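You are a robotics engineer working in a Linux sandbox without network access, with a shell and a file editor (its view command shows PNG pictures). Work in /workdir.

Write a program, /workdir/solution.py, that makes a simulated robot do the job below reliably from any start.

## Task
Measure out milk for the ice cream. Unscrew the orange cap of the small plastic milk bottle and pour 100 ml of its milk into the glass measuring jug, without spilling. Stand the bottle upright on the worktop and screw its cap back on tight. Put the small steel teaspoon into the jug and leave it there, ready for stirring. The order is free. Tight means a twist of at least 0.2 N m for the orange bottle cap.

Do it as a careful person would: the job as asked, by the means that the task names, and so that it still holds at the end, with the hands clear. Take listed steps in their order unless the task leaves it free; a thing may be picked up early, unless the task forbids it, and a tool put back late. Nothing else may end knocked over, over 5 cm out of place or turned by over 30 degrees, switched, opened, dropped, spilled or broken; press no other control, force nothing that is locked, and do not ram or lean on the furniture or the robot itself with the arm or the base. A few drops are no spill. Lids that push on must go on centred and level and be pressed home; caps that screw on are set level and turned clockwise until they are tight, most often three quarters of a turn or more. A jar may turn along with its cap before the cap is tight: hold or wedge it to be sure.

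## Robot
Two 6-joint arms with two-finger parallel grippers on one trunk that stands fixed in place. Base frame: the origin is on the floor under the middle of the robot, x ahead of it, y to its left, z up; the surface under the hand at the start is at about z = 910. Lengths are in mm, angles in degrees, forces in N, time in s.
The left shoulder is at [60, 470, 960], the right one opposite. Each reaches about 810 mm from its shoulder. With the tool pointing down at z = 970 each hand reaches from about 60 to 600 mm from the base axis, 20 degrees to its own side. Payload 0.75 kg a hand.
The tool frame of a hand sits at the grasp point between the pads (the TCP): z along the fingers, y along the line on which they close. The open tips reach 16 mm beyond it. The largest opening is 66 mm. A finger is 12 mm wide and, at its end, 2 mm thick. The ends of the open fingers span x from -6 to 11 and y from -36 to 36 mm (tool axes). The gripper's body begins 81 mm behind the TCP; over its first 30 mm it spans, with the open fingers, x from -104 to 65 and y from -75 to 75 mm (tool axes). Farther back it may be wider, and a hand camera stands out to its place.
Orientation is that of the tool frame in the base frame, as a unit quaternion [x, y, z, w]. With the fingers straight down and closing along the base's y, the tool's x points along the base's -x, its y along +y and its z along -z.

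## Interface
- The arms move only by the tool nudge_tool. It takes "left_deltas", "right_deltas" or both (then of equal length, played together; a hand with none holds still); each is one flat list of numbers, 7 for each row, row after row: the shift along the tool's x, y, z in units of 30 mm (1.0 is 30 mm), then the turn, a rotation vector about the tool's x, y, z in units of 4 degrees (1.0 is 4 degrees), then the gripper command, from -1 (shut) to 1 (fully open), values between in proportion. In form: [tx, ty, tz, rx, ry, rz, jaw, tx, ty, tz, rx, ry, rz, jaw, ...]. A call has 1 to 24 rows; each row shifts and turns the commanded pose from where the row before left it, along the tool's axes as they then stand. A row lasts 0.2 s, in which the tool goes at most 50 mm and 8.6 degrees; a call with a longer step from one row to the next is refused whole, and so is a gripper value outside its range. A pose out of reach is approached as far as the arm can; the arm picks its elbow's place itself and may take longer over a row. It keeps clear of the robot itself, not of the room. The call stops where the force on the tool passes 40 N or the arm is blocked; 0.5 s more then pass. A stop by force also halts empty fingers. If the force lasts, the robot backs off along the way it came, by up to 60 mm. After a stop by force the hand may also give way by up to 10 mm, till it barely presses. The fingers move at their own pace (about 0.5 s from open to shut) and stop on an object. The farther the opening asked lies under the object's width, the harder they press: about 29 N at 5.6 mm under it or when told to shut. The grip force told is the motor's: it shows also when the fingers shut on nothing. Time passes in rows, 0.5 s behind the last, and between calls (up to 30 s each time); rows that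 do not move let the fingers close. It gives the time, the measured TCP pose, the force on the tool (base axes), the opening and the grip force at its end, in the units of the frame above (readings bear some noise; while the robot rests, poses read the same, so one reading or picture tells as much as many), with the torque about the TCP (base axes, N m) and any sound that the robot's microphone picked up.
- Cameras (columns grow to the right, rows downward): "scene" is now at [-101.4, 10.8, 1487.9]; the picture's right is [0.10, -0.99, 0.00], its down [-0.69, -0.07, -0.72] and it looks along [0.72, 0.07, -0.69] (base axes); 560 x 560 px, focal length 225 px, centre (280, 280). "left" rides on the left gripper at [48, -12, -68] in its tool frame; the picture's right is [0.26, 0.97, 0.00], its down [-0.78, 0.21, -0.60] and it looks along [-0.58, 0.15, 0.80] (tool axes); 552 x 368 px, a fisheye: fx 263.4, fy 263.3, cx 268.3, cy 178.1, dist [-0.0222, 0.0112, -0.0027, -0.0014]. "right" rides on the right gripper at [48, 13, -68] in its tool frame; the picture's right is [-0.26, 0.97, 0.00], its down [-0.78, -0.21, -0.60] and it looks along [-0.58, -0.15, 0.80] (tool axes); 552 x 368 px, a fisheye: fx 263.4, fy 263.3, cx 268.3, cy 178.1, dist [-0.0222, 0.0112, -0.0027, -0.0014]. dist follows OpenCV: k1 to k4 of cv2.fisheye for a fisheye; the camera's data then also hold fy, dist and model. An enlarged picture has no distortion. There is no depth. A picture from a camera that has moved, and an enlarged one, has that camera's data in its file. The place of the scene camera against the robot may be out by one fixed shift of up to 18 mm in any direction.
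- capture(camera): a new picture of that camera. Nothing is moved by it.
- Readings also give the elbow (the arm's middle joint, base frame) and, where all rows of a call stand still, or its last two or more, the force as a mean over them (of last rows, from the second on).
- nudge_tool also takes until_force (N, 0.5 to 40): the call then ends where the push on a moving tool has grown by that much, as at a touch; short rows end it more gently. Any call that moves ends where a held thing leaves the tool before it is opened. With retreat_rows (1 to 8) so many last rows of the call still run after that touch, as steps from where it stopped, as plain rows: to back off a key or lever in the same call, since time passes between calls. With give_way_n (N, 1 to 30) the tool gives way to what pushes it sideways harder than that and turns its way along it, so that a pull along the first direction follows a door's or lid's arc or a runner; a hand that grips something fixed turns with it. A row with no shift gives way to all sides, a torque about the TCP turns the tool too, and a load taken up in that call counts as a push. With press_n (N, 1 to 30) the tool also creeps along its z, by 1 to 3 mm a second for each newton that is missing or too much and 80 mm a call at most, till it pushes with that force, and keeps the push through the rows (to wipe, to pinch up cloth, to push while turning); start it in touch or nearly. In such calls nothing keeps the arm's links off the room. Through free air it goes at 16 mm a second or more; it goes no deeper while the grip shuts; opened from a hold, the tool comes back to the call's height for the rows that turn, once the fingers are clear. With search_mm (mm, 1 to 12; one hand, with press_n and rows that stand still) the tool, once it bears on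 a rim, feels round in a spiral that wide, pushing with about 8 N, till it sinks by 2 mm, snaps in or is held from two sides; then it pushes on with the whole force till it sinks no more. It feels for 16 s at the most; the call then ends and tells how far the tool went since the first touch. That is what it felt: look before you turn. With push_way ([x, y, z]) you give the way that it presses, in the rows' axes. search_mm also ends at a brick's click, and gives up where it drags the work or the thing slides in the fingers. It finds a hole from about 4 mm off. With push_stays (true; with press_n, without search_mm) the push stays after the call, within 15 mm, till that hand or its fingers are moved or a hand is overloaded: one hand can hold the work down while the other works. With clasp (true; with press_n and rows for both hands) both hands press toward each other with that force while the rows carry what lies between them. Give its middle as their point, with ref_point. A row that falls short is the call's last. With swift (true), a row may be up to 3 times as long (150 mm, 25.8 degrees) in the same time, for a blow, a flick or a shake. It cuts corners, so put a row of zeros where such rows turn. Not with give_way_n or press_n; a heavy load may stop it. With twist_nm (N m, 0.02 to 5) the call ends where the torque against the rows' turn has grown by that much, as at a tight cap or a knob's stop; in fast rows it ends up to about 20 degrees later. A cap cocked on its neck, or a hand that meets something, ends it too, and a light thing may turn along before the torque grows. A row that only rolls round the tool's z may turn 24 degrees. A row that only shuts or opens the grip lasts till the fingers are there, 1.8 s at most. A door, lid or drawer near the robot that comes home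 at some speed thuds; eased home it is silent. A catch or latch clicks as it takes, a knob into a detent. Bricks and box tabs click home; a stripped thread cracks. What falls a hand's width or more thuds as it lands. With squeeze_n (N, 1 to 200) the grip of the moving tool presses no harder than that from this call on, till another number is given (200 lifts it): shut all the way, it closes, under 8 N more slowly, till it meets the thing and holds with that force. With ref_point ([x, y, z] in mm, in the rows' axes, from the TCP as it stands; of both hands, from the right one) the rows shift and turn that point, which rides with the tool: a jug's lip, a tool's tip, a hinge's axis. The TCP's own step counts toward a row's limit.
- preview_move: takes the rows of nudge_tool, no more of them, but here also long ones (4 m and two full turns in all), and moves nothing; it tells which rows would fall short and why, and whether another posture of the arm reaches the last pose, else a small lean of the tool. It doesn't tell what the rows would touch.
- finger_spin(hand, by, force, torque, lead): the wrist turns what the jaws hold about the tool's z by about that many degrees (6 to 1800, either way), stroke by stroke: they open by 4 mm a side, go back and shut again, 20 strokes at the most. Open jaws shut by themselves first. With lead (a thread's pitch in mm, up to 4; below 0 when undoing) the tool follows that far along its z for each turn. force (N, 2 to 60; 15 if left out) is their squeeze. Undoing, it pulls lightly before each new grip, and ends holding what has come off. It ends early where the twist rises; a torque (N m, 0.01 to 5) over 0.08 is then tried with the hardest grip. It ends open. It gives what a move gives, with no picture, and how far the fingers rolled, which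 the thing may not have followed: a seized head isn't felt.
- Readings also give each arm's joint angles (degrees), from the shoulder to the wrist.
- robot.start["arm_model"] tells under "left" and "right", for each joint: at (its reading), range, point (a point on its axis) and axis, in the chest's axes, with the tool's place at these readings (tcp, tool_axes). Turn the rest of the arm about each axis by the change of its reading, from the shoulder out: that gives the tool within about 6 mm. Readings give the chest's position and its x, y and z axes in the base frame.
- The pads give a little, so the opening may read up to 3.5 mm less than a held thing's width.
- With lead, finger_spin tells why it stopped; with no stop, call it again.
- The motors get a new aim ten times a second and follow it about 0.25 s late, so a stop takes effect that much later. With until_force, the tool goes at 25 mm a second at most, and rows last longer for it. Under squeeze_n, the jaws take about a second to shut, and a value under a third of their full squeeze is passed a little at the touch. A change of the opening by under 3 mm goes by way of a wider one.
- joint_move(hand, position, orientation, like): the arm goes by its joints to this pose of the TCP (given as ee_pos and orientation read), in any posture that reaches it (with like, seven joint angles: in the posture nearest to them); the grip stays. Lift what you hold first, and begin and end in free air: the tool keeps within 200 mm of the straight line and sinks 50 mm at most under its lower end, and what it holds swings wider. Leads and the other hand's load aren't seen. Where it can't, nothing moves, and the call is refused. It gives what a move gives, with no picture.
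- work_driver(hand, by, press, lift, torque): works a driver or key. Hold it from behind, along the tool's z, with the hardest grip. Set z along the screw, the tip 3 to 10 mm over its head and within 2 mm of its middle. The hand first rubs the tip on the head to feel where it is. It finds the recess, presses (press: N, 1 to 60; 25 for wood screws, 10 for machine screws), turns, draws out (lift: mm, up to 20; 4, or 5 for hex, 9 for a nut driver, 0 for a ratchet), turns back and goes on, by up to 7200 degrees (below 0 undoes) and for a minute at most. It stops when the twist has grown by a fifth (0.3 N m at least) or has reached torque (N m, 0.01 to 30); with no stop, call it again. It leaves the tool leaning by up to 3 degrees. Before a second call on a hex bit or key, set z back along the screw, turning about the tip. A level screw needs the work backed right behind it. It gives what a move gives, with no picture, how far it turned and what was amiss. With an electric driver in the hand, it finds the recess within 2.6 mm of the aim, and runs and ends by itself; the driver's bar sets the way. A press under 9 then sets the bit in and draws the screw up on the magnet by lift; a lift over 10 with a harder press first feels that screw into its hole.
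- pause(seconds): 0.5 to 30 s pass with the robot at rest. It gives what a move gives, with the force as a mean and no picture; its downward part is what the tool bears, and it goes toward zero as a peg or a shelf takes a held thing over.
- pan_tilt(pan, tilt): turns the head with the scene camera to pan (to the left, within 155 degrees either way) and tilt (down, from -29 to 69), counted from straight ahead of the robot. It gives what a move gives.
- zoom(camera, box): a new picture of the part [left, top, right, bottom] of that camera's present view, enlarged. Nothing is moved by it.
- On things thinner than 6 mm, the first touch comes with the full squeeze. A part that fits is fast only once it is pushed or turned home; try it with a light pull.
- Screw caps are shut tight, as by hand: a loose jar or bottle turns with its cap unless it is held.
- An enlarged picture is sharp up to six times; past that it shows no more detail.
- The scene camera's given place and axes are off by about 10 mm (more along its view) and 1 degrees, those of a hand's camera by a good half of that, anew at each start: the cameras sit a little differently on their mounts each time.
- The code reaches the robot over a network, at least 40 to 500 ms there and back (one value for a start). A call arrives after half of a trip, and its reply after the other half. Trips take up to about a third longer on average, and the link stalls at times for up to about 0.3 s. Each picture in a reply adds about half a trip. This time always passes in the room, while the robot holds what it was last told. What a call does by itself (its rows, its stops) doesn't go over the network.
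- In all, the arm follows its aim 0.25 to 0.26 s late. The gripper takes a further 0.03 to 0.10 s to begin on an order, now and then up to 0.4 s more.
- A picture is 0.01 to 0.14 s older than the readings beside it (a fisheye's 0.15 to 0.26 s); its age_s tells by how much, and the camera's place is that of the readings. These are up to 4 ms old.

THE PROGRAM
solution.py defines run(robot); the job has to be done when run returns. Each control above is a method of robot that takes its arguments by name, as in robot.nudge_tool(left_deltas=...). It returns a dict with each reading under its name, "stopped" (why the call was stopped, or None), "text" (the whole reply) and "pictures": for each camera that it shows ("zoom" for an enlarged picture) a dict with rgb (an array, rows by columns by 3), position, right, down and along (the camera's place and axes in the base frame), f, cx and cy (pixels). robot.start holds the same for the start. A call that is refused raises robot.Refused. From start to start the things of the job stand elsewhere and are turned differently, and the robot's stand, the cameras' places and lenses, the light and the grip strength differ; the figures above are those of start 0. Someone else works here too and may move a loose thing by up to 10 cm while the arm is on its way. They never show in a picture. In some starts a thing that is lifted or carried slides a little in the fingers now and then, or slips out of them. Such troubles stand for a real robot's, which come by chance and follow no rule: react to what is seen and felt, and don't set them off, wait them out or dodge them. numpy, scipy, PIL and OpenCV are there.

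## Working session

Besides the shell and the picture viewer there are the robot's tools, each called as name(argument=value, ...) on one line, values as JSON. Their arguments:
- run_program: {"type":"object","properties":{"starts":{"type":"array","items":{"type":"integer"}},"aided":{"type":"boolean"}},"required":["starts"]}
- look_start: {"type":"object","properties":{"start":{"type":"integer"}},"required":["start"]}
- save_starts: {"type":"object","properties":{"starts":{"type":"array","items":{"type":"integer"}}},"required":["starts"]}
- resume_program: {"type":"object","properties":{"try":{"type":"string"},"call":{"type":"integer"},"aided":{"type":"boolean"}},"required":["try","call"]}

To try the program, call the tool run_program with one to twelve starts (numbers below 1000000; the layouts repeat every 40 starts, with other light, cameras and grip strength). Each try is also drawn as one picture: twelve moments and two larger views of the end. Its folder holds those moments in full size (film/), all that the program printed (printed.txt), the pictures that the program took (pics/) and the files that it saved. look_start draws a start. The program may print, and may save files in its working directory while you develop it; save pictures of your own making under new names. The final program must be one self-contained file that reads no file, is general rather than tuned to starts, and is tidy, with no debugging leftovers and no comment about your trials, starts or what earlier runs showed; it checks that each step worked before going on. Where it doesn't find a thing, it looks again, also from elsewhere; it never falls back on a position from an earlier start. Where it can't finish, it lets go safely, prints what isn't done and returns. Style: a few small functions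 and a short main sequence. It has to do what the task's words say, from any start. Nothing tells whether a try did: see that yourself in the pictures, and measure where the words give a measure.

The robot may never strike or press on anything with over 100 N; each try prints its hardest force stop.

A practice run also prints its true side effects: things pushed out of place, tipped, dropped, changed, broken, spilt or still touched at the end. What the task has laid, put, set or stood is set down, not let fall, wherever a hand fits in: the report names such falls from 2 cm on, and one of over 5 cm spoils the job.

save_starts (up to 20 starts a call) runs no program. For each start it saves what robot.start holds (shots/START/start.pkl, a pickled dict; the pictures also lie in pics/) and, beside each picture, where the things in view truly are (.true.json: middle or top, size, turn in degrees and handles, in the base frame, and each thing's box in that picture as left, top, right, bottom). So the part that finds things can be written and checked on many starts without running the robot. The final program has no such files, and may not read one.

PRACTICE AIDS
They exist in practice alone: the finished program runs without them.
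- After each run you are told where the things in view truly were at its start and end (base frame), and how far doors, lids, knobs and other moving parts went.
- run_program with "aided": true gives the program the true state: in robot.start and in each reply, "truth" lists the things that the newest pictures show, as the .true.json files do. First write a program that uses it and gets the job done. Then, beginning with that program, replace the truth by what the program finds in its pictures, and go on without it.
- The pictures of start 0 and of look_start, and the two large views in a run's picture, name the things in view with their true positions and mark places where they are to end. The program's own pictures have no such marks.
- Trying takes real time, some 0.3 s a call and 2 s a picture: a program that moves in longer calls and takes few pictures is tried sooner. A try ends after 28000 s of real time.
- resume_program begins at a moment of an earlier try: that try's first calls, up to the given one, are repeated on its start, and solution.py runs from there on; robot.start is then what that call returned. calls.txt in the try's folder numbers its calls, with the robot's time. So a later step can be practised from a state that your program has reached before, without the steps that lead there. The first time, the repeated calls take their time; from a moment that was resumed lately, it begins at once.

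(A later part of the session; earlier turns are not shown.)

```bash
cd /workdir; cat src/h_cap* src/z_run*
```

```text
# ---------------------------------------------------------------- the cap
# A cap's pose is that of the bottle on which it would sit tight.

def twist(hand, angles, rise, **options):
    """Roll the held cap clockwise through some angles, rising evenly. Gives the reason if it stopped early."""
    cap = hand.goal @ hand.seat
    poses = [cap.moved(Z * rise * k / len(angles), -Z * angle) @ hand.seat.inv for k, angle in enumerate(angles)]
    return hand.follow([hand.angles(pose) for pose in poses], free=False, **options)


def check_cap(hand, view):
    """Look how the cap sits in the fingers."""
    guess = sweep(view, held_cap_shape, [hand.pose @ (hand.seat + [x, 0, z])
                                         for x, z in product(range(-6, 7), range(-4, 13))], 3)
    cap, share = fit(view, held_cap_shape, guess, (3, 1, 3, 0.01, 0.01, 0.01), (6, 3, 2))
    if not 34 < hand.width < 44 or share < 0.4:
        raise Failed("the cap was not in the fingers")
    hand.seat = hand.pose.inv @ cap


def study_bottle(scene, hand):
    """Look at the free-standing bottle from two sides, so that the hand learns to point straight down on it."""
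    bottle = hand.own(scene.places[BOTTLE])
    for roll in (40 * hand.side, -40 * hand.side):
        first = roll * hand.side > 0
        (hand.travel if first else hand.go)(top_grasp(hand, bottle.p, roll).moved([105, 0, -45]))
        bottle = scene.compare(hand, BOTTLE) if first else hand.locate(BOTTLE, bottle)
        if not bottle:
            raise Failed(f"the {hand.name} hand did not see the bottle")
    return bottle


def grip_cap(hand, bottle):
    """Come down on the cap with the wrist rolled clockwise, looking at it on the way, and grip it by its middle."""
    hand.go(top_grasp(hand, bottle.p, 20) + Z * 45)
    for height in (40, 24, 0, 0, 0):
        grasp = top_grasp(hand, bottle.p, ROLL) + Z * (bottle.p[2] - WORKTOP)
        if height == 0 and np.linalg.norm(hand.pose.p - grasp.p) < 1.2:
            break
        hand.go(grasp + Z * height, step=8, angle=7, tries=1 if height else 2)
        view = hand.look()
        guess = sweep(view, cap_shape, shifted(bottle, height, 4), 8)
        bottle, share = fit(view, cap_shape, guess, (6, 6, 3, 0.01, 0.01, 0.01), (40, 20, 12, 6, 3, 2))
        if share < 0.5:
            hand.go(grasp + Z * 45)
            raise Failed(f"the {hand.name} hand did not see the cap")
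    hand.grip(-1)
    hand.seat = hand.pose.inv @ bottle
    check_cap(hand, hand.look())


def unscrew(hand):
    """Turn the gripped cap off and lift it. Gives the bottle's pose, turned as the cap was when it came off."""
    bottle = hand.pose @ hand.seat
    twist(hand, np.arange(0, -2 * ROLL - 1, -6.4), rise=4)
    hand.move(hand.goal + Z * 28, step=3, free=False)
    if (hand.pose @ hand.seat).p[2] - bottle.p[2] < 16:
        raise Failed("the cap did not come off")
    hand.rest = Pose(standing(bottle.p).p + [0, -90 * hand.side, TIPS], hand.goal.R)
    check_cap(hand, hand.look())
    return bottle.moved(angles=Z * 2 * ROLL)


def find_neck(hand, bottle, shape, within):
    """Look past the held cap at the neck, within some mm of where it is expected. Gives the bottle's pose."""
    view = hand.look()
    check_cap(hand, view)
    guess = sweep(view, shape, shifted(bottle, within, 1.5), 2)
    view = zoom(hand.robot, hand.name, view, guess @ (Z * NECK), 70)
    bottle, share = fit(view, shape, guess, (3, 3, 3, 0.01, 0.01, 0.01), (12, 6, 3, 3))
    if share < 0.35:
        raise Failed("the bottle's neck was not seen")
    return bottle


def search_neck(hand, bottle):
    """Find the neck with the held cap beside it; where it does not show, from other sides."""
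    for shift, within in (([-25, 0, -42], 21), ([-45, 20, -42], 36), ([-45, -20, -42], 36)):
        hand.travel((bottle @ hand.seat.inv).moved(shift))
        with suppress(Failed):
            return find_neck(hand, bottle, neck_shape, within)
    raise Failed("the bottle's neck was not found")


def set_cap_on(hand, bottle, aside):
    """Centre the held cap over the neck, `aside` from where that seems to be, and lower it. Tells if it went on.

    For each correction the cap rises and comes down anew, as the joints repeat best when they keep their way.
    It is aimed a little outwards, as the arm gives towards its shoulder when the cap meets the rim.
    """
    def height():
        return (hand.pose @ hand.seat).p[2] - bottle.p[2]

    target, outward = bottle @ hand.seat.inv, unit((bottle.p - hand.shoulder) * [1, 1, 0])
    for _ in range(6):
        target.p[2] = (bottle @ hand.seat.inv).p[2]
        hand.go(swung(target, 4 * np.cross(Z, outward)) + Z * 32, step=8, free=False)
        hand.go(target + Z * 19, step=3, free=False)
        bottle = find_neck(hand, bottle, half_neck_shape, 4.5)
        off = (bottle @ (aside + Z * NECK) + 0.7 * outward - hand.pose @ hand.seat @ (Z * NECK)) * [1, 1, 0]
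        if np.linalg.norm(off) < 1:
            break
        target = swung(target, 0.7 * off)
    hand.move(hand.goal - Z * (height() - 6), step=3, free=False)
    if height() < 13.5:
        hand.move(hand.goal - Z * 8, step=3, free=False)
    return height() < 9


def screw_on(hand, bottle):
    """Set the held cap on the neck and turn it until it is tight. If it binds or spins, undo it and set it anew."""
    bottle = search_neck(hand, bottle)
    for k in range(12):
        if not set_cap_on(hand, bottle, turn(Z * 137 * k) @ X * 0.35 * np.sqrt(k)):
            continue
        start = hand.q[5]
        stopped = twist(hand, np.arange(0, 2 * ROLL + 1, 4), rise=-3, twist_nm=0.3)
        turned = abs(hand.q[5] - start)
        if stopped and turned > 250:
            hand.send([hand.command.moved(angles=Z * 0.6 * k) for k in range(1, 5)])
            hand.rest = None
            return
        twist(hand, np.linspace(0, -turned - 12, 50), rise=6)
    raise Failed("the cap did not go on")


def open_bottle(scene, pourer, helper):
    """Leaves the bottle standing in one hand and its cap in the other. Gives the bottle's pose as that one sees it."""
    fetch_bottle(scene, pourer, helper)
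    place = scene.look_for(BOTTLE, again=False).p
    bottle = study_bottle(scene, helper)
    take_bottle(scene, pourer)
    if gap(scene.places[BOTTLE].p, place) > 10:
        raise Failed("the bottle was moved")
    grip_cap(helper, bottle)
    return unscrew(helper)


# ---------------------------------------------------------------- the job

def measure_out_milk(scene, to_do):
    jug = scene.look_for(JUG)
    pourer, helper = sorted(scene.hands, key=lambda hand: gap(hand.shoulder, jug.p))
    bottle = retry(open_bottle, scene, pourer, helper, after=MISHAPS)
    grasp = standing((pourer.pose @ pourer.seat).p, heading(pourer.pose.R[:, 2])) @ SIDE_GRIP
    helper.park()
    try:
        retry(pour_milk, scene, pourer, grasp)
        print(f"The jug holds {scene.volume:.0f} ml.")
        to_do.remove("pour the milk")
    except Failed as reason:
        print(f"Giving up on the milk, as {reason}.")
    retry(screw_on, helper, bottle)
    scene.let_go()
    scene.look_for(BOTTLE)
    to_do.remove("screw the cap back on")


def place_spoon(scene, to_do):
    retry(put_spoon_in_jug, scene, after=MISHAPS)
    to_do.remove("put the teaspoon into the jug")


def run(robot):
    scene, to_do = Scene(robot), ["put the teaspoon into the jug", "pour the milk", "screw the cap back on"]
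    for part in (place_spoon, measure_out_milk):
        try:
            part(scene, to_do)
        except (*MISHAPS, robot.Refused) as reason:
            print(f"Giving up, as {reason}.")
            with suppress(*MISHAPS, robot.Refused):
                retry(scene.let_go, after=MISHAPS)
    print("Not done: " + "; ".join(to_do) + "." if to_do else "All done.")
```

```bash
cd /workdir; cat src/i_pour*
```

```text
# ---------------------------------------------------------------- pouring

MILK, JUG_FLOOR, MOUTH, FLOW, ML_PER_DEGREE = 100, 7, 180, 75, 13


def milk_in(view, jug):
    """How many ml the jug holds; 0 if no milk shows.

    Where the milk climbs the glass, a band 3.1 mm high shows above its level. Else its far edge alone has to do.
    """
    def clarity(channel, least, angles):
        edges = (arc(jug.inv @ view.camera.p, jug_bore(z), z, angles) for z in JUG_FLOOR + depths)
        return ndimage.gaussian_filter1d(
            [contrast(view, jug, [Edge(channel, least, edge, towards_axis(edge))], 1) for edge in edges], 4)

    depths = np.arange(3, 36, 0.1)
    far, near = clarity("bright", 0.02, np.linspace(105, 255, 70)), clarity("white", 0.012, np.linspace(-70, 70, 70))
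    climbing = near[:-31] - near[31:] + far[31:]
    if climbing.max() > 1:
        depth = depths[climbing.argmax()]
    else:
        depth = depths[far.argmax()] - 1.4 if far.max() > 0.42 else 0
    return np.pi * jug_bore(JUG_FLOOR + depth / 2) ** 2 * depth / 1000


def gauge(scene, added=0):
    """Read the milk in the jug, or reckon with what was added where it does not show. Tells if the jug stayed put."""
    view, jug = scene.head.study_jug(scene.places[JUG])
    seen = milk_in(view, jug)
    scene.volume = seen if seen > scene.volume - 8 else scene.volume + added
    return gap(scene.head.grounded(jug).p, scene.places[JUG].p) < 12


def tipping(hand, jug, azimuth, tilt):
    """The tool's pose with the held bottle beside the jug and higher than its rim, tipped towards it."""
    label = standing(jug.p, azimuth).moved([0, -130 * hand.side, JUG_TOP + np.interp(tilt, [0, 60], [90, 62])])
    bottle = label.moved(angles=-X * hand.side * tilt).moved(-Z * GRIP_HEIGHT)
    return Pose(bottle @ (Z * MOUTH), (bottle @ SIDE_GRIP).R).moved(-(hand.seat @ (Z * MOUTH)))


def pouring_azimuth(hand, jug, tubes):
    azimuths = heading(jug.p - hand.shoulder) - hand.side * np.arange(30, 81, 5)
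    return best_of([(abs(azimuth - 12), azimuth) for azimuth in azimuths],
                   lambda azimuth: (hand.room(tipping(hand, jug, azimuth, tilt), tubes) for tilt in (0, 50, 90)))[1]


def dose(scene, hand, pose):
    """Tip the bottle a little further each time, and let the milk settle in between, until the jug holds enough.

    Only the wrist rolls, away from the pose for FLOW degrees, as it repeats best.
    """
    def hold(tilt, angle):
        hand.go(pose.moved(angles=Z * hand.side * (FLOW - tilt)), angle=angle)
        scene.robot.pause(seconds=3)

    step = 0
    while scene.tilt < 90:
        hold(scene.tilt - 12, 2)
        if not gauge(scene, ML_PER_DEGREE * step):
            raise Failed("the jug was moved")
        if scene.volume > MILK - 4:
            return
        if not check_seat(hand):
            raise Failed("the bottle slid in the fingers")
        step = min(0.6 * (MILK - 3 - scene.volume) / ML_PER_DEGREE, 2.5)
        scene.tilt += step
        hold(scene.tilt, 1.2)
    raise Failed("the milk was not seen to reach its mark")


def pour_milk(scene, hand, grasp):
    """Lift the open bottle, pour, and stand it again where the hand has it in that grasp."""
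    retry(lift_bottle, hand)
    jug = hand.own(scene.look_for(JUG, again=False))
    tipped = partial(tipping, hand, jug, pouring_azimuth(hand, jug, scene.tubes(hand, bottle=False)))
    try:
        hand.go(tipped(0), step=18, angle=4)
        hand.go(tipped(30), angle=3)
        dose(scene, hand, tipped(FLOW))
    finally:
        if hand.seat:
            for tilt in (30, 0):
                if (hand.goal @ hand.seat).R[2, 2] < np.cos(np.radians(tilt + 10)):
                    hand.move(tipped(tilt), angle=3)
            retry(bring_bottle, hand, grasp)
            regrip(hand)
    gauge(scene)
    if scene.volume < MILK - 7:
        raise Failed(f"the jug holds only {scene.volume:.0f} ml")
```

```bash
cd /workdir; cat dev/x2.py; ls runs/065_start7026; for s in 7026 11041 201; do echo == $s; cat runs/065_start$s/printed.txt | cut -c1-220 | head -40; done; diff <(cat src/*.py) dev/final_v1.py
```

```text
_tw=twist; _N=[0]
def twist(h,angles,**k):
    if 'twist_nm' in k:
        _N[0]+=1; n=_N[0]
        if n<=4:
            _tw(h,angles[:(2,25,99,4)[n-1]],**dict(k,rise=-3*(2,25,80,4)[n-1]/80)); log('forced fail',n,h.q[5].round(),v=0); return None
    return _tw(h,angles,**k)
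def pour_milk(scene,h,grasp):
    retry(lift_bottle,h); retry(bring_bottle,h,grasp); regrip(h); mark('m2',scene=scene,grasp=grasp)
def place_spoon(scene,to_do): scene.look_for(SPOON)
CAPV=1
calls.txt
f005_jug.jpg
f005_jug.pkl
f008_teaspoon.jpg
f008_teaspoon.pkl
f009_teaspoon.jpg
f009_teaspoon.pkl
f010_teaspoon.jpg
f010_teaspoon.pkl
f011_teaspoon.jpg
f011_teaspoon.pkl
f014_jug.jpg
f014_jug.pkl
f015_jug.jpg
f015_jug.pkl
f018_bottle.jpg
f018_bottle.pkl
f019_bottle.jpg
f019_bottle.pkl
f023_bottle.jpg
f023_bottle.pkl
f024_bottle.jpg
f024_bottle.pkl
f026_bottle.jpg
f026_bottle.pkl
f028_bottle.jpg
f028_bottle.pkl
f032_bottle.jpg
f032_bottle.pkl
f036_bottle.jpg
f036_bottle.pkl
f042_held_bottle_shape.jpg
f042_held_bottle_shape.pkl
f044_held_bottle_shape.jpg
f044_held_bottle_shape.pkl
f046_held_bottle_shape.jpg
f046_held_bottle_shape.pkl
f049_held_bottle_shape.jpg
f049_held_bottle_shape.pkl
f058_bottle.jpg
f058_bottle.pkl
f061_bottle.jpg
f061_bottle.pkl
f062_bottle.jpg
f062_bottle.pkl
f065_bottle.jpg
f065_bottle.pkl
f066_bottle.jpg
f066_bottle.pkl
f068_bottle.jpg
f068_bottle.pkl
f069_bottle.jpg
f069_bottle.pkl
f074_jug.jpg
f074_jug.pkl
f075_bottle.jpg
f075_bottle.pkl
f076_bottle.jpg
f076_bottle.pkl
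f080_bottle.jpg
f080_bottle.pkl
f084_jug.jpg
f084_jug.pkl
f085_bottle.jpg
f085_bottle.pkl
f086_bottle.jpg
f086_bottle.pkl
f090_bottle.jpg
f090_bottle.pkl
f094_jug.jpg
f094_jug.pkl
f095_bottle.jpg
f095_bottle.pkl
f096_bottle.jpg
f096_bottle.pkl
f100_bottle.jpg
f100_bottle.pkl
film
film.png
log.txt
pics
printed.txt
solution.py
== 7026
Trying again, as the right hand has no room to grip the bottle.
Trying again, as the bottle was not where it had been.
Trying again, as the bottle was not where it had been.
Giving up, as the bottle was not where it had been.
Not done: put the teaspoon into the jug; pour the milk; screw the cap back on.
== 11041
   63 STOPPED stopped in row 4 (right hand): the force on the tool passed its limit at 40 N (the readings are from after the
   65 STOPPED stopped in row 3 (right hand): the force on the tool passed its limit at 40 N (the readings are from after the
The jug holds 0 ml.
  196 forced fail 1 158.0
  227 forced fail 2 66.0
  270 forced fail 3 -110.0
  296 forced fail 4 150.0
  349 tight [0.47, 0.35, 0.52]
Not done: put the teaspoon into the jug.
== 201
   63 STOPPED stopped in row 4 (right hand): the force on the tool passed its limit at 40 N (the readings are from after the
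The jug holds 0 ml.
  188 forced fail 1 158.0
  218 forced fail 2 66.0
  258 forced fail 3 -109.0
  283 forced fail 4 149.0
  372 tight [0.22, 0.34, 0.36]
Not done: put the teaspoon into the jug.
560c560
<         """Command these poses, in rows rounded as the robot takes them. Gives the reason if it stopped on the way."""
---
>         """Command these poses, one after the other. Gives the reason if the robot stopped on the way."""
564,567c564,565
<                 step = self.command.inv @ command
<                 shift, angles = step.p.round(1), rotvec(step.R).round(2)
<                 self.command = self.command.moved(shift, angles)
<                 rows.append([*(shift / 30), *(angles / 4), self.jaw])
---
>                 step, self.command = self.command.inv @ command, command
>                 rows.append([*(step.p / 30), *(rotvec(step.R) / 4), self.jaw])
922d919
<             del scene.places[SPOON]
951,952d947
<     if SPOON in scene.places:
<         tubes += [(scene.places[SPOON] @ (X * x), 0, 10, 0) for x in (20, 70, 120)]
1152d1146
<     It is aimed a little outwards, as the arm gives towards its shoulder when the cap meets the rim.
1157c1151
<     target, outward = bottle @ hand.seat.inv, unit((bottle.p - hand.shoulder) * [1, 1, 0])
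---
>     target = bottle @ hand.seat.inv
1160c1154
<         hand.go(swung(target, 4 * np.cross(Z, outward)) + Z * 32, step=8, free=False)
---
>         hand.go(swung(target, 4 * unit(np.cross(Z, target.p - hand.shoulder))) + Z * 32, step=8, free=False)
1163c1157
<         off = (bottle @ (aside + Z * NECK) + 0.7 * outward - hand.pose @ hand.seat @ (Z * NECK)) * [1, 1, 0]
---
>         off = (bottle @ (aside + Z * NECK) - hand.pose @ hand.seat @ (Z * NECK)) * [1, 1, 0]
1167c1161
<     hand.move(hand.goal - Z * (height() - 6), step=3, free=False)
---
>     hand.move(hand.goal - Z * 13, step=3, free=False)
1174c1168
<     """Set the held cap on the neck and turn it until it is tight. If it binds or spins, undo it and set it anew."""
---
>     """Set the held cap on the neck and turn it until it is tight."""
1177c1171
<         if not set_cap_on(hand, bottle, turn(Z * 137 * k) @ X * 0.35 * np.sqrt(k)):
---
>         if not set_cap_on(hand, bottle, turn(Z * 137 * k) @ X * 0.8 * np.sqrt(k)):
1186c1180
<         twist(hand, np.linspace(0, -turned - 12, 50), rise=6)
---
>         twist(hand, np.arange(0, -turned, -6.4), rise=6)
```

```bash
cd /workdir; cat dev/hooks.py
```

```text
# ======== dev hooks ========
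import pickle, traceback
np.set_printoptions(precision=1,suppress=True,linewidth=200)
VERBOSE=globals().get('VERBOSE',0); _S={'t':0,'n':0,'calls':0,'truth':{}}; _out=open('log.txt','w')
def log(*a,v=1):
    print(f"{_S['t']:6.1f}#{_S['calls']}",*a,file=_out,flush=True)
    if v<=VERBOSE: print(f"{_S['t']:5.0f}",*a)
class Spy:
    def __init__(s,r): s._r=r; s.start=r.start; s.Refused=r.Refused; s._note(r.start)
    def _note(s,r):
        if 'time' in r: _S['t']=r['time']; _S['last']=r
        _S['truth'].update({t['name']:t for t in r.get('truth',[])})
    def __getattr__(s,n):
        f=getattr(s._r,n)
        def g(**k):
            _S['calls']+=1; r=f(**k); s._note(r)
            if r.get("stopped"): log("STOPPED",r["stopped"][:110],v=int("torque" in r["stopped"]))
            extra=[l for l in r['text'].split('\n') if l and not l.startswith(('left_','right_','chest','head','time')) and 'allow a turn' not in l and not l.startswith(('stops so far','stopped in'))]
            if extra and n in('nudge_tool','pause'): log('TEXT',extra)
            return r
        return g
def _draw(v,shape,p,name):
    im=cv2.resize(v.rgb,None,fx=2,fy=2,interpolation=cv2.INTER_CUBIC)
    if p is not None:
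        for e in shape(p.inv@v.camera.p):
            for u in v.project(p@e.points)*2: cv2.circle(im,tuple(np.clip(np.nan_to_num(u),-9999,9999).astype(int)),1,(255,0,255),-1)
    cv2.imwrite(f"f{_S['calls']:03d}_{name}.jpg",im[...,::-1])
    pickle.dump((v.camera.p,v.camera.R,None if p is None else (p.p,p.R)),open(f"f{_S['calls']:03d}_{name}.pkl",'wb'))
def _p(p): return 'None' if p is None else f"{p.p} r{rotvec(p.R)}"
def _tr(*names): return ' '.join(f"{n[-6:]}:{t['centre']},{t['yaw']},{t['tilt']}" for n in names for t in [_S['truth'].get(n)] if t)
_TN={'teaspoon':'teaspoon','jug':'glass measuring jug','bottle':'small milk bottle','cap':'orange bottle cap'}
def _wrap(owner,name,after):
    f=getattr(owner,name) if owner else globals().get(name)
    if f is None: return
    def g(*a,**k):
        r=f(*a,**k); after(r,*a,**k); return r
    setattr(owner,name,g) if owner else globals().__setitem__(name,g)
def _find(r,view,thing,near,within):
    log('find',thing.name,round(r[0],2),_p(r[1]),_tr(_TN.get(thing.name,'')),v=2); _draw(view,thing.shape,r[1],thing.name)
_wrap(None,'find',_find)
def _mv(r,h,*a,**k):
    L=_S['last']; log(h.name[0],f"p={h.pose.p} dp={h.pose.p-h.goal.p} dR={rotvec(h.pose.R@h.goal.R.T)} q={h.q.round().astype(int)} F={L[h.name+'_force']} M={L[h.name+'_moment']} w={h.width}",v=3)
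_wrap(Hand,'follow',_mv)
_wrap(Hand,'grip',lambda r,h,j,**k:log(h.name[0],'grip',j,r,v=2))
_wrap(Hand,'learn',lambda r,h,*a,**k:log(h.name[0],'slack',h.slack,h.landmark,v=3))
_wrap(Hand,'touch_down',lambda r,h,p,*a,**k:log(h.name[0],'touch',r,h.pose.p-p.p,v=2))
def mark(name,**state):
    memo={}
    def dump(o):
        if isinstance(o,Spy): return ('robot',)
        if isinstance(o,Thing): return ('thing',o.name)
        if isinstance(o,View): return ('obj','View',{'camera':dump(o.camera),**{k:('raw',getattr(o,k)) for k in('f','centre','lens')},'rgb':('raw',np.zeros(o.rgb.shape[:2]+(0,)))})
        if isinstance(o,(Pose,Hand,Scene,Head)): return ('obj',type(o).__name__,{k:dump(v) for k,v in o.__dict__.items()})
        if isinstance(o,tuple) and hasattr(o,'_fields'): return ('named',type(o).__name__,[dump(k) for k in o])
        if isinstance(o,(list,tuple)): return ('list',[dump(k) for k in o])
        if isinstance(o,dict): return ('dict',[(dump(k),dump(v)) for k,v in o.items()])
        return ('raw',o)
    pickle.dump({k:dump(v) for k,v in state.items()},open(name+'.pkl','wb')); log('MARK',name,_S['calls'],v=1)
Hand.laden=False
def restore(robot):
    def ld(o):
        if o[0]=='robot': return robot
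        if o[0]=='thing': return {t.name:t for t in(SPOON,JUG,BOTTLE)}[o[1]]
        if o[0]=='list': return [ld(k) for k in o[1]]
        if o[0]=='named': return globals()[o[1]](*map(ld,o[2]))
        if o[0]=='dict': return {ld(k):ld(v) for k,v in o[1]}
        if o[0]=='obj':
            h=object.__new__(globals()[o[1]]); h.__dict__.update({k:ld(v) for k,v in o[2].items()}); return h
        return o[1]
    return {k:ld(v) for k,v in STATE.items()}
_run=globals().get('run')
def run(robot):
    try: (globals().get('test') or _run)(Spy(robot))
    except SystemError: pass
    except Exception: log(traceback.format_exc(),v=9); log(traceback.format_exc()[-300:],v=0)
_wrap(None,'fit',lambda r,view,shape,guess,spread,*a,**k:(log('fit',shape.__name__,round(r[1],2),_p(r[0]),'d',r[0].p-guess.p,v=2),_draw(view,shape,r[0],shape.__name__)) if sys._getframe(2).f_code.co_name not in('find','jug_guesses','find_mount','<genexpr>') else 0)
import sys

_wrap(None,'check_seat',lambda r,h:log(h.name[0],'seat',r,h.width,_p(h.seat.inv@SIDE_GRIP.inv) if 0 else (h.seat.inv.p,rotvec(h.seat.inv.R@SIDE_GRIP.R.T)),_tr('small milk bottle'),v=1))
_wrap(None,'find_neck',lambda r,h,*a:log(h.name[0],'neck cap-neck',h.pose@h.seat@(Z*NECK)-r@(Z*NECK),'true',np.subtract(*[_S['truth'][n]['centre'] for n in('orange bottle cap','small milk bottle')])-Z*85 if len(_S['truth'])>2 else '',v=1))
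_wrap(None,"set_cap_on",lambda r,h,b,a:log(h.name[0],'set_cap_on',r,(h.pose@h.seat).p-b.p,v=globals().get("CAPV",0)))
_wrap(None,'check_cap',lambda r,h,v:log(h.name[0],'capseat',h.width,h.seat@(Z*CAP_MIDDLE),_tr('orange bottle cap','small milk bottle'),v=1))
def _milk(r,view,jug):
    log('milk',round(r,1),_tr('small milk bottle'),v=1); _draw(view,lambda eye:[],jug,'milk')
    _S.setdefault('milk',[]).append(round(r))
_wrap(None,'milk_in',_milk)
_wrap(None,'open_bottle',lambda r,scene,p,h:mark('m1',scene=scene,bottle=r))
_wrap(None,'pour_milk',lambda r,scene,h,g:(log('milk',_S['milk'],round(scene.tilt,1),v=0),mark('m2',scene=scene,grasp=g)))
def _jf(r,scene):
    if 'jf' in _S: log('jug floor change',np.mean(np.abs(r-_S['jf'])>.3).round(3),v=1)
    _S['jf']=r
_wrap(None,'jug_floor',_jf)
_wrap(None,'screw_on',lambda r,h,b:log('tight',_S['last'][h.name+'_moment'],v=0))
_wrap(None,'twist',lambda r,h,a,**k:log('twist',r and r[:30],h.q[5].round(),_S['last'][h.name+'_moment'],v=1))
_print=print
def print(*a,**k):
    if 'file' not in k and sys._getframe(1).f_code.co_name!='log': _print(f"{_S['t']:6.1f}#{_S['calls']} PRINT",*a,file=_out,flush=True)
    _print(*a,**k)
```

View /workdir/runs/065_start7026/film.png

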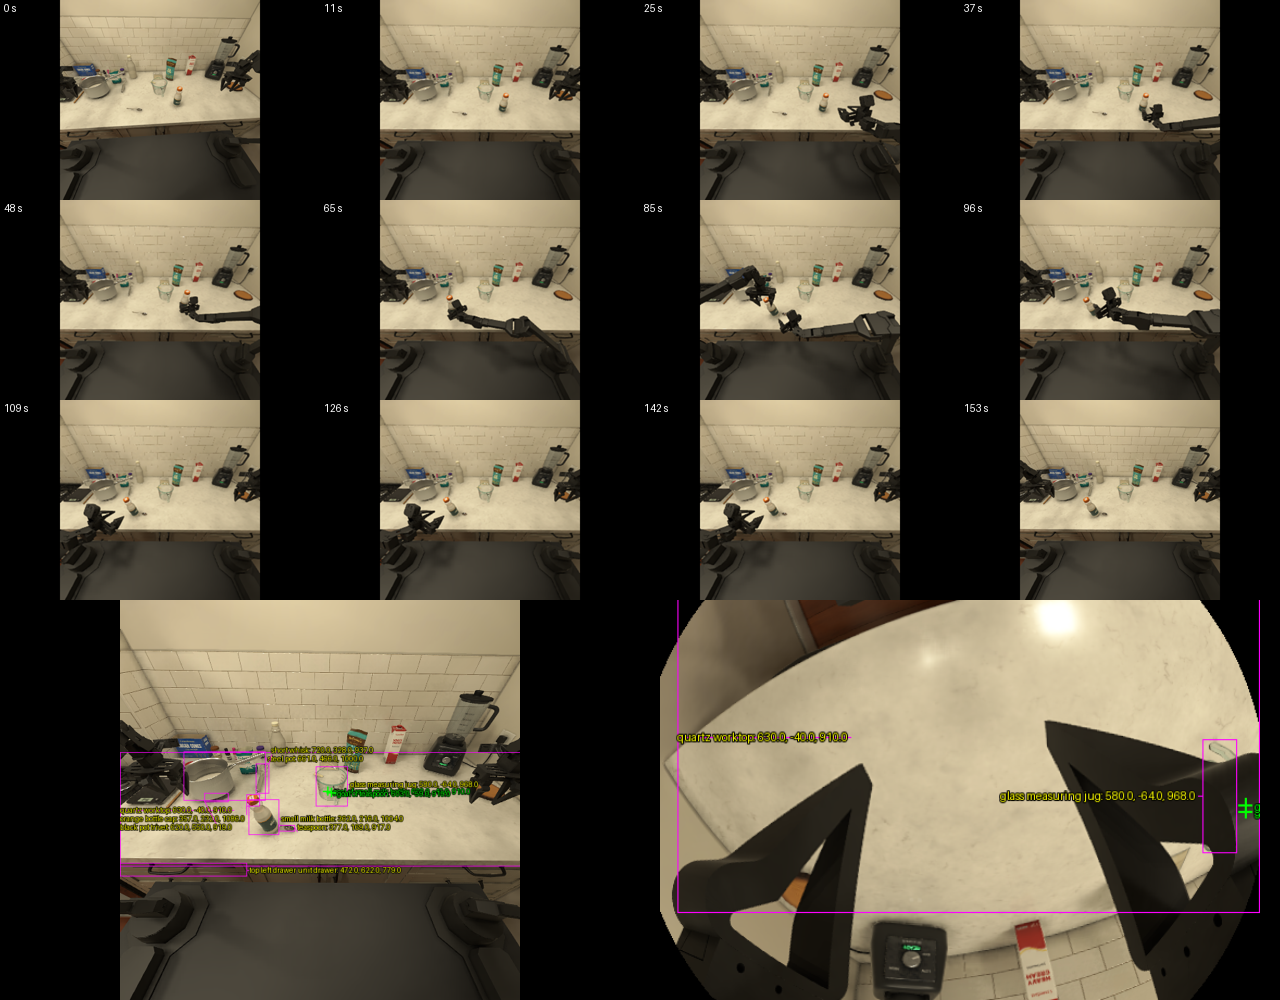

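```bash
cd /workdir; grep -v "^.*slack" runs/065_start7026/log.txt | cut -c1-200 | sed -n 1,70p
```

```text
   3.6#5 find jug 0.74 [602.7 -52.3 902.6] r[ 0.7 -0.  12. ] ng jug:[580.0, -64.0, 968.0],11.0,0
   3.6#8 find teaspoon 0.65 [393.4 241.2 901.5] r[  -0.2    0.4 -100.2] aspoon:[377.0, 169.0, 917.0],-104.0,0
   3.6#9 find teaspoon 0.43 [636.5  -2.7 905. ] r[ 0.1  0.5 10.6] aspoon:[377.0, 169.0, 917.0],-104.0,0
   3.6#10 find teaspoon 0.46 [641.6  -2.6 901.9] r[ 0.   0.7 10.5] aspoon:[377.0, 169.0, 917.0],-104.0,0
   3.6#11 find teaspoon 0.46 [641.4  -2.6 901.8] r[ 0.   0.6 10.6] aspoon:[377.0, 169.0, 917.0],-104.0,0
   3.6#14 find jug 0.72 [603.2 -59.1 909.9] r[-0. -0. 12.] ng jug:[580.0, -64.0, 968.0],11.0,0
   3.6#15 find jug 0.72 [603.1 -59.1 910. ] r[-0. -0. 12.] ng jug:[580.0, -64.0, 968.0],11.0,0
   3.6#18 find bottle 0.76 [ 418.  -202.2  906.1] r[0.2 0.1 0.1] bottle:[414.0, -201.0, 1000.0],-76.0,0
   3.6#19 find bottle 0.76 [ 417.9 -202.2  906.4] r[0.2 0.1 0.2] bottle:[414.0, -201.0, 1000.0],-76.0,0
  25.4#20 r p=[ 251.3 -244.1 1158.8] dp=[-2.9  0.4 -1.2] dR=[-0.1 -0.4  0.1] q=[ 89 -35 133 -80  73  95] F=[0.9, 8.9, 3.3] M=[0.02, 0.11, -0.17] w=65.9
  27.4#21 r p=[ 253.9 -244.8 1018.9] dp=[-0.3 -0.3  5.6] dR=[ 0.2 -0.1  0.8] q=[ 88 -21 153 -93  69 131] F=[-3.9, 1.6, 5.4] M=[0.02, -0.09, -0.27] w=65.9
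  28.2#22 r p=[ 253.8 -244.3 1016.6] dp=[-0.4  0.2  3.3] dR=[-0.   0.   0.9] q=[ 88 -20 153 -93  69 131] F=[-1.6, 0.4, 6.4] M=[-0.04, 0.29, 0.14] w=65.9
  28.2#23 find bottle 0.79 [ 416.4 -141.1  963.5] r[ 0.7 -7.6 -0. ] bottle:[414.0, -201.0, 1000.0],-76.0,0
  28.2#24 find bottle 0.75 [ 418.  -202.1  906.2] r[0.2 0.1 0.3] bottle:[414.0, -201.0, 1000.0],-76.0,0
  30.9#25 r p=[ 249.4 -208.9 1008.9] dp=[ 3.1 -1.4 -4.4] dR=[-0.9  0.4 -1. ] q=[  88  -16  148 -101   70  131] F=[-2.7, -10.7, 0.6] M=[-0.04, 0.15, -0.06] w=65.9
  30.9#26 find bottle 0.81 [ 402.1 -145.1  906.2] r[ 0.1 -0.3  0.3] bottle:[414.0, -201.0, 1000.0],-76.0,0
  33.0#27 r p=[ 312.9 -184.9  994. ] dp=[ 2.3 -1.9 -4.8] dR=[-0.3  0.5 -0.6] q=[  72   -6  143 -118   60  140] F=[-6.0, -8.6, 1.4] M=[0.09, -0.25, -0.32] w=65.9
  33.0#28 find bottle 0.82 [ 397.3 -154.8  901. ] r[-1.   1.   0.1] bottle:[414.0, -201.0, 1000.0],-76.0,0
  34.8#29 r p=[ 346.4 -178.7  988.8] dp=[-1.   0.6 -1.7] dR=[-0.4  0.7  0.1] q=[  65   -1  141 -127   55  145] F=[-6.8, -9.5, 1.1] M=[0.14, -0.26, -0.3] w=65.9
  35.6#30 r p=[ 347.4 -178.3  990. ] dp=[ 0.1  1.  -0.4] dR=[-0.1  0.1  0.3] q=[  64   -1  141 -128   56  145] F=[-0.4, 3.1, 7.3] M=[-0.14, 0.43, 0.13] w=65.9
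  36.5#31 r p=[ 348.2 -180.1  987.5] dp=[ 0.9 -0.8 -2.9] dR=[-0.2  0.4 -0.3] q=[  64   -1  141 -127   56  145] F=[-0.4, -1.5, 6.2] M=[-0.22, 0.31, 0.32] w=65.9
  36.5#32 find bottle 0.8 [ 400.2 -160.5  907.2] r[-0.5  1.1 -2. ] bottle:[414.0, -201.0, 1000.0],-76.0,0
  38.1#33 r p=[ 366.9 -172.3  983.8] dp=[ 1.3  0.2 -2.5] dR=[-0.4  0.4 -0.1] q=[  61    2  138 -131   54  147] F=[-6.4, -9.2, 2.6] M=[0.06, -0.16, -0.24] w=65.9
  38.9#34 r p=[ 367.2 -172.7  987.6] dp=[ 1.5 -0.2  1.3] dR=[ 0.3 -0.1  0. ] q=[  61    1  139 -132   54  148] F=[4.9, 11.9, -5.1] M=[-0.01, 0.17, -0.05] w=65.9
  39.7#35 r p=[ 367.1 -173.3  987.6] dp=[ 1.5 -0.8  1.2] dR=[ 0.2  0.  -0. ] q=[  61    1  139 -132   54  147] F=[7.0, 10.4, -5.0] M=[-0.16, 0.35, 0.23] w=65.9
  39.7#36 find bottle 0.75 [ 400.8 -160.7  908.3] r[-0.4  1.  -2.2] bottle:[414.0, -201.0, 1000.0],-76.0,0
  41.2#37 r p=[ 373.7 -170.1  981. ] dp=[ 0.6  0.3 -3.6] dR=[-0.1  0.1  0.1] q=[  60    3  138 -134   54  149] F=[-8.1, -8.7, 1.5] M=[0.19, -0.27, -0.27] w=65.9
  42.1#38 r p=[ 373.4 -170.7  981.8] dp=[ 0.3 -0.3 -2.9] dR=[-0.5  0.4  0. ] q=[  60    3  138 -133   53  148] F=[-0.5, -1.5, -10.8] M=[0.15, -0.39, -0.1] w=65.9
  42.9#39 r p=[ 373.8 -170.   985.2] dp=[0.7 0.4 0.6] dR=[ 0.1 -0.1 -0.1] q=[  60    3  138 -133   54  148] F=[-0.8, -3.2, -5.0] M=[-0.09, 0.45, 0.12] w=65.9
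  44.5#40 r p=[ 404.6 -159.7  972.8] dp=[ 0.4 -0.9 -4.7] dR=[-0.1  0.  -0.2] q=[  56    8  133 -138   52  151] F=[-9.2, -7.9, 1.6] M=[0.16, -0.33, -0.27] w=65.9
  45.9#41 r grip -1 58.6
  45.9#42 fit held_bottle_shape 0.7 [ 401.9 -160.2  908.8] r[ 0.  -0.3 20. ] d [-3.3 -1.3 -5.2]
  45.9#42 r seat True 58.6 (array([ 3.9,  0. , 63.8]), array([-0. ,  0.7,  0. ])) bottle:[414.0, -200.0, 1000.0],-76.0,0
  48.4#43 r p=[ 405.5 -161.3 1001.7] dp=[ 0.3 -2.4  4.1] dR=[ 0.7  0.1 -0.3] q=[  55    4  131 -133   48  145] F=[-0.5, 0.0, -15.9] M=[0.07, -0.27, -0.08] w=58.6
  48.4#44 fit held_bottle_shape 0.8 [ 402.1 -161.8  937.9] r[ 0.6 -0.4 19.7] d [ 0. -0. -0.]
  48.4#44 r seat True 58.6 (array([ 4. , -0. , 63.8]), array([0.1, 0.8, 0. ])) bottle:[415.0, -203.0, 1030.0],-76.0,1
  51.7#45 r p=[ 403.5 -161.1 1112.6] dp=[-1.7 -2.2 -0. ] dR=[ 0.4  0.1 -0.1] q=[  56   -9  121 -107   39  111] F=[0.9, 0.8, -12.6] M=[-0.01, -0.21, -0.17] w=58.6
  51.7#46 fit held_bottle_shape 0.77 [ 400.1 -162.  1048.7] r[ 0.4 -0.3 19.9] d [-0.  0. -0.]
  51.7#46 r seat True 58.6 (array([ 4. , -0. , 63.8]), array([-0. ,  0.7,  0. ])) bottle:[413.0, -202.0, 1138.0],-76.0,1
  59.1#48 r p=[ 325.   224.8 1066.6] dp=[ -0.9   8.6 -41.8] dR=[-3.2  0.6 -0. ] q=[ 75  51  37 -65  37  59] F=[-6.5, -28.3, -4.7] M=[-0.21, -0.08, -0.45] w=58.5
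  59.1#49 fit held_bottle_shape 0.73 [ 320.6  217.7 1001. ] r[-2.5  2.3 47.6] d [-1.  -0.6 -1.1]
  59.1#49 r seat True 58.5 (array([ 4.7,  0. , 66. ]), array([-0.4,  0.4,  0. ])) bottle:[362.0, 188.0, 1093.0],-47.0,4
  62.9#50 r p=[327.4 242.7 981.3] dp=[ -4.6   2.9 -23. ] dR=[-1.5  0.7  0.6] q=[ 75  58  39 -82  32  78] F=[0.7, 5.9, 2.4] M=[-0.07, 0.06, -0.45] w=58.5
  64.9#51 r p=[327.6 247.  982.9] dp=[-5.4  3.2 -3.9] dR=[-0.7  0.2  0.9] q=[ 75  60  36 -82  31  78] F=[-6.2, -26.0, 1.9] M=[0.04, 0.08, 0.03] w=58.5
  66.6#52 r p=[328.2 246.4 980.9] dp=[-4.8  2.7 -0.9] dR=[-0.3 -0.1  0.6] q=[ 75  60  37 -84  31  81] F=[-6.5, -27.1, 1.7] M=[-0.02, -0.13, 0.07] w=58.5
  68.2#53 r p=[328.7 248.5 980.6] dp=[-4.3  4.8  3.7] dR=[ 0.5 -0.3  0.6] q=[ 76  61  36 -85  31  82] F=[-8.4, -25.2, 2.5] M=[-0.09, -0.08, -0.14] w=58.5
  69.1#54 r touch True [-18.2 -47.1   4.3]
  70.5#55 r grip 1 65.7
  73.2#56 r p=[302.9 226.7 991.3] dp=[0.7 1.1 3.1] dR=[ 0.3 -0.4 -0.2] q=[  77   51   54 -101   32   99] F=[7.1, 26.8, -5.9] M=[-0.05, 0.2, 0.42] w=65.7
  75.0#57 r p=[ 227.3  134.3 1010. ] dp=[ 2.5 -2.9 -2.1] dR=[-0.1 -0.   0.1] q=[  84   28   91 -118   41  123] F=[2.9, 18.6, -3.4] M=[-0.18, 0.32, 0.27] w=65.7
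  75.0#58 find bottle 0.76 [371.7 199.6 911. ] r[-11.5  -3.4   0.3] bottle:[362.0, 216.0, 1004.0],2.0,12
  78.7#59 l p=[ 265.7  203.1 1161. ] dp=[-1.9  1.7  1. ] dR=[ 0.6 -0.1  0.1] q=[ 53  -1  71   0 110  52] F=[-7.7, 11.9, -10.3] M=[0.33, 0.28, -0.06] w=66.0
  79.7#60 l p=[ 267.9  198.8 1135.6] dp=[ 0.3 -2.6 -1.4] dR=[ 0.3 -0.5  0.1] q=[ 53  -2  77  -1 104  52] F=[10.8, -13.5, 10.7] M=[0.35, 0.25, 0.01] w=66.0
  79.7#61 find bottle 0.63 [375.3 205.1 913.6] r[-10.5  -4.4  -0. ] bottle:[362.0, 216.0, 1004.0],2.0,12
  79.7#62 find bottle 0.52 [367.8 208.3 907.3] r[-9.  -1.4 -0.2] bottle:[362.0, 216.0, 1004.0],2.0,12
  79.7#65 find bottle 0.5 [374.8 211.6 903.5] r[-8.6 -2.4 -0.4] bottle:[362.0, 216.0, 1004.0],2.0,12
  79.7#66 find bottle 0 None bottle:[362.0, 216.0, 1004.0],2.0,12
  88.7#67 l p=[ 321.6  384.8 1136.7] dp=[-0.   1.2 -0.3] dR=[ 0.2 -0.3  0.4] q=[ 18 -15  90   4  94 -54] F=[13.1, -4.5, 9.6] M=[0.2, 0.4, 0.01] w=66.0
  88.7#68 find bottle 0.62 [318.7 258.9 880.1] r[-1.6  3.7 -0. ] bottle:[362.0, 216.0, 1004.0],2.0,12
  88.7#69 find bottle 0.76 [371.9 199.6 910.7] r[-11.6  -3.3   0.9] bottle:[362.0, 216.0, 1004.0],2.0,12
  88.7#69 PRINT Trying again, as the right hand has no room to grip the bottle.
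  93.7#70 l p=[ 300.7  470.8 1159.3] dp=[ 0.7  0.8 -0.7] dR=[ 0.   0.  -0.2] q=[  0 -18  93   4  99   0] F=[13.4, -0.6, 7.5] M=[0.0, -0.32, -0.01] w=66.0
  95.8#71 r p=[ 225.5  137.6 1156. ] dp=[ 0.7  0.5 -4. ] dR=[-0.3 -0.2 -0. ] q=[ 85  21  74 -85  40  82] F=[1.6, 0.0, -7.8] M=[0.05, -0.03, 0.45] w=65.7
 102.8#73 r p=[ 301.4 -466.9 1161.4] dp=[1.4 3.1 1.4] dR=[ 0.6 -1.   0.4] q=[ -1 -20  91  -8 111   1] F=[10.8, 0.1, 8.3] M=[-0.1, -0.37, 0.01] w=65.7
 102.8#74 find jug 0.72 [603.2 -59.1 909.9] r[-0. -0. 12.] ng jug:[580.0, -64.0, 968.0],11.0,0
 102.8#75 find bottle 0.76 [371.6 199.6 911.1] r[-11.5  -3.3   1.5] bottle:[362.0, 216.0, 1004.0],2.0,12
 102.8#76 find bottle 0.76 [371.6 199.6 911.1] r[-11.6  -3.2   2.1] bottle:[362.0, 216.0, 1004.0],2.0,12
 108.7#77 l p=[ 213.8  253.6 1158.7] dp=[-1.2 -0.  -1.3] dR=[0.5 0.  0.2] q=[102 -37 137 -74  72  94] F=[-3.7, -12.5, 4.8] M=[0.15, 0.04, 0.44] w=66.0
 110.8#78 l p=[ 216.5  252.6 1014.9] dp=[ 1.4 -1.   1.6] dR=[-0.1 -0.1 -0.6] q=[100 -22 159 -83  66 131] F=[-3.6, 1.0, 8.2] M=[0.0, -0.25, 0.35] w=66.0
 111.6#79 l p=[ 216.8  252.8 1014.1] dp=[ 1.8 -0.8  0.8] dR=[-0.1 -0.  -0.5] q=[100 -22 159 -83  66 131] F=[-0.3, 0.4, 6.8] M=[0.02, -0.23, 0.12] w=66.0
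```

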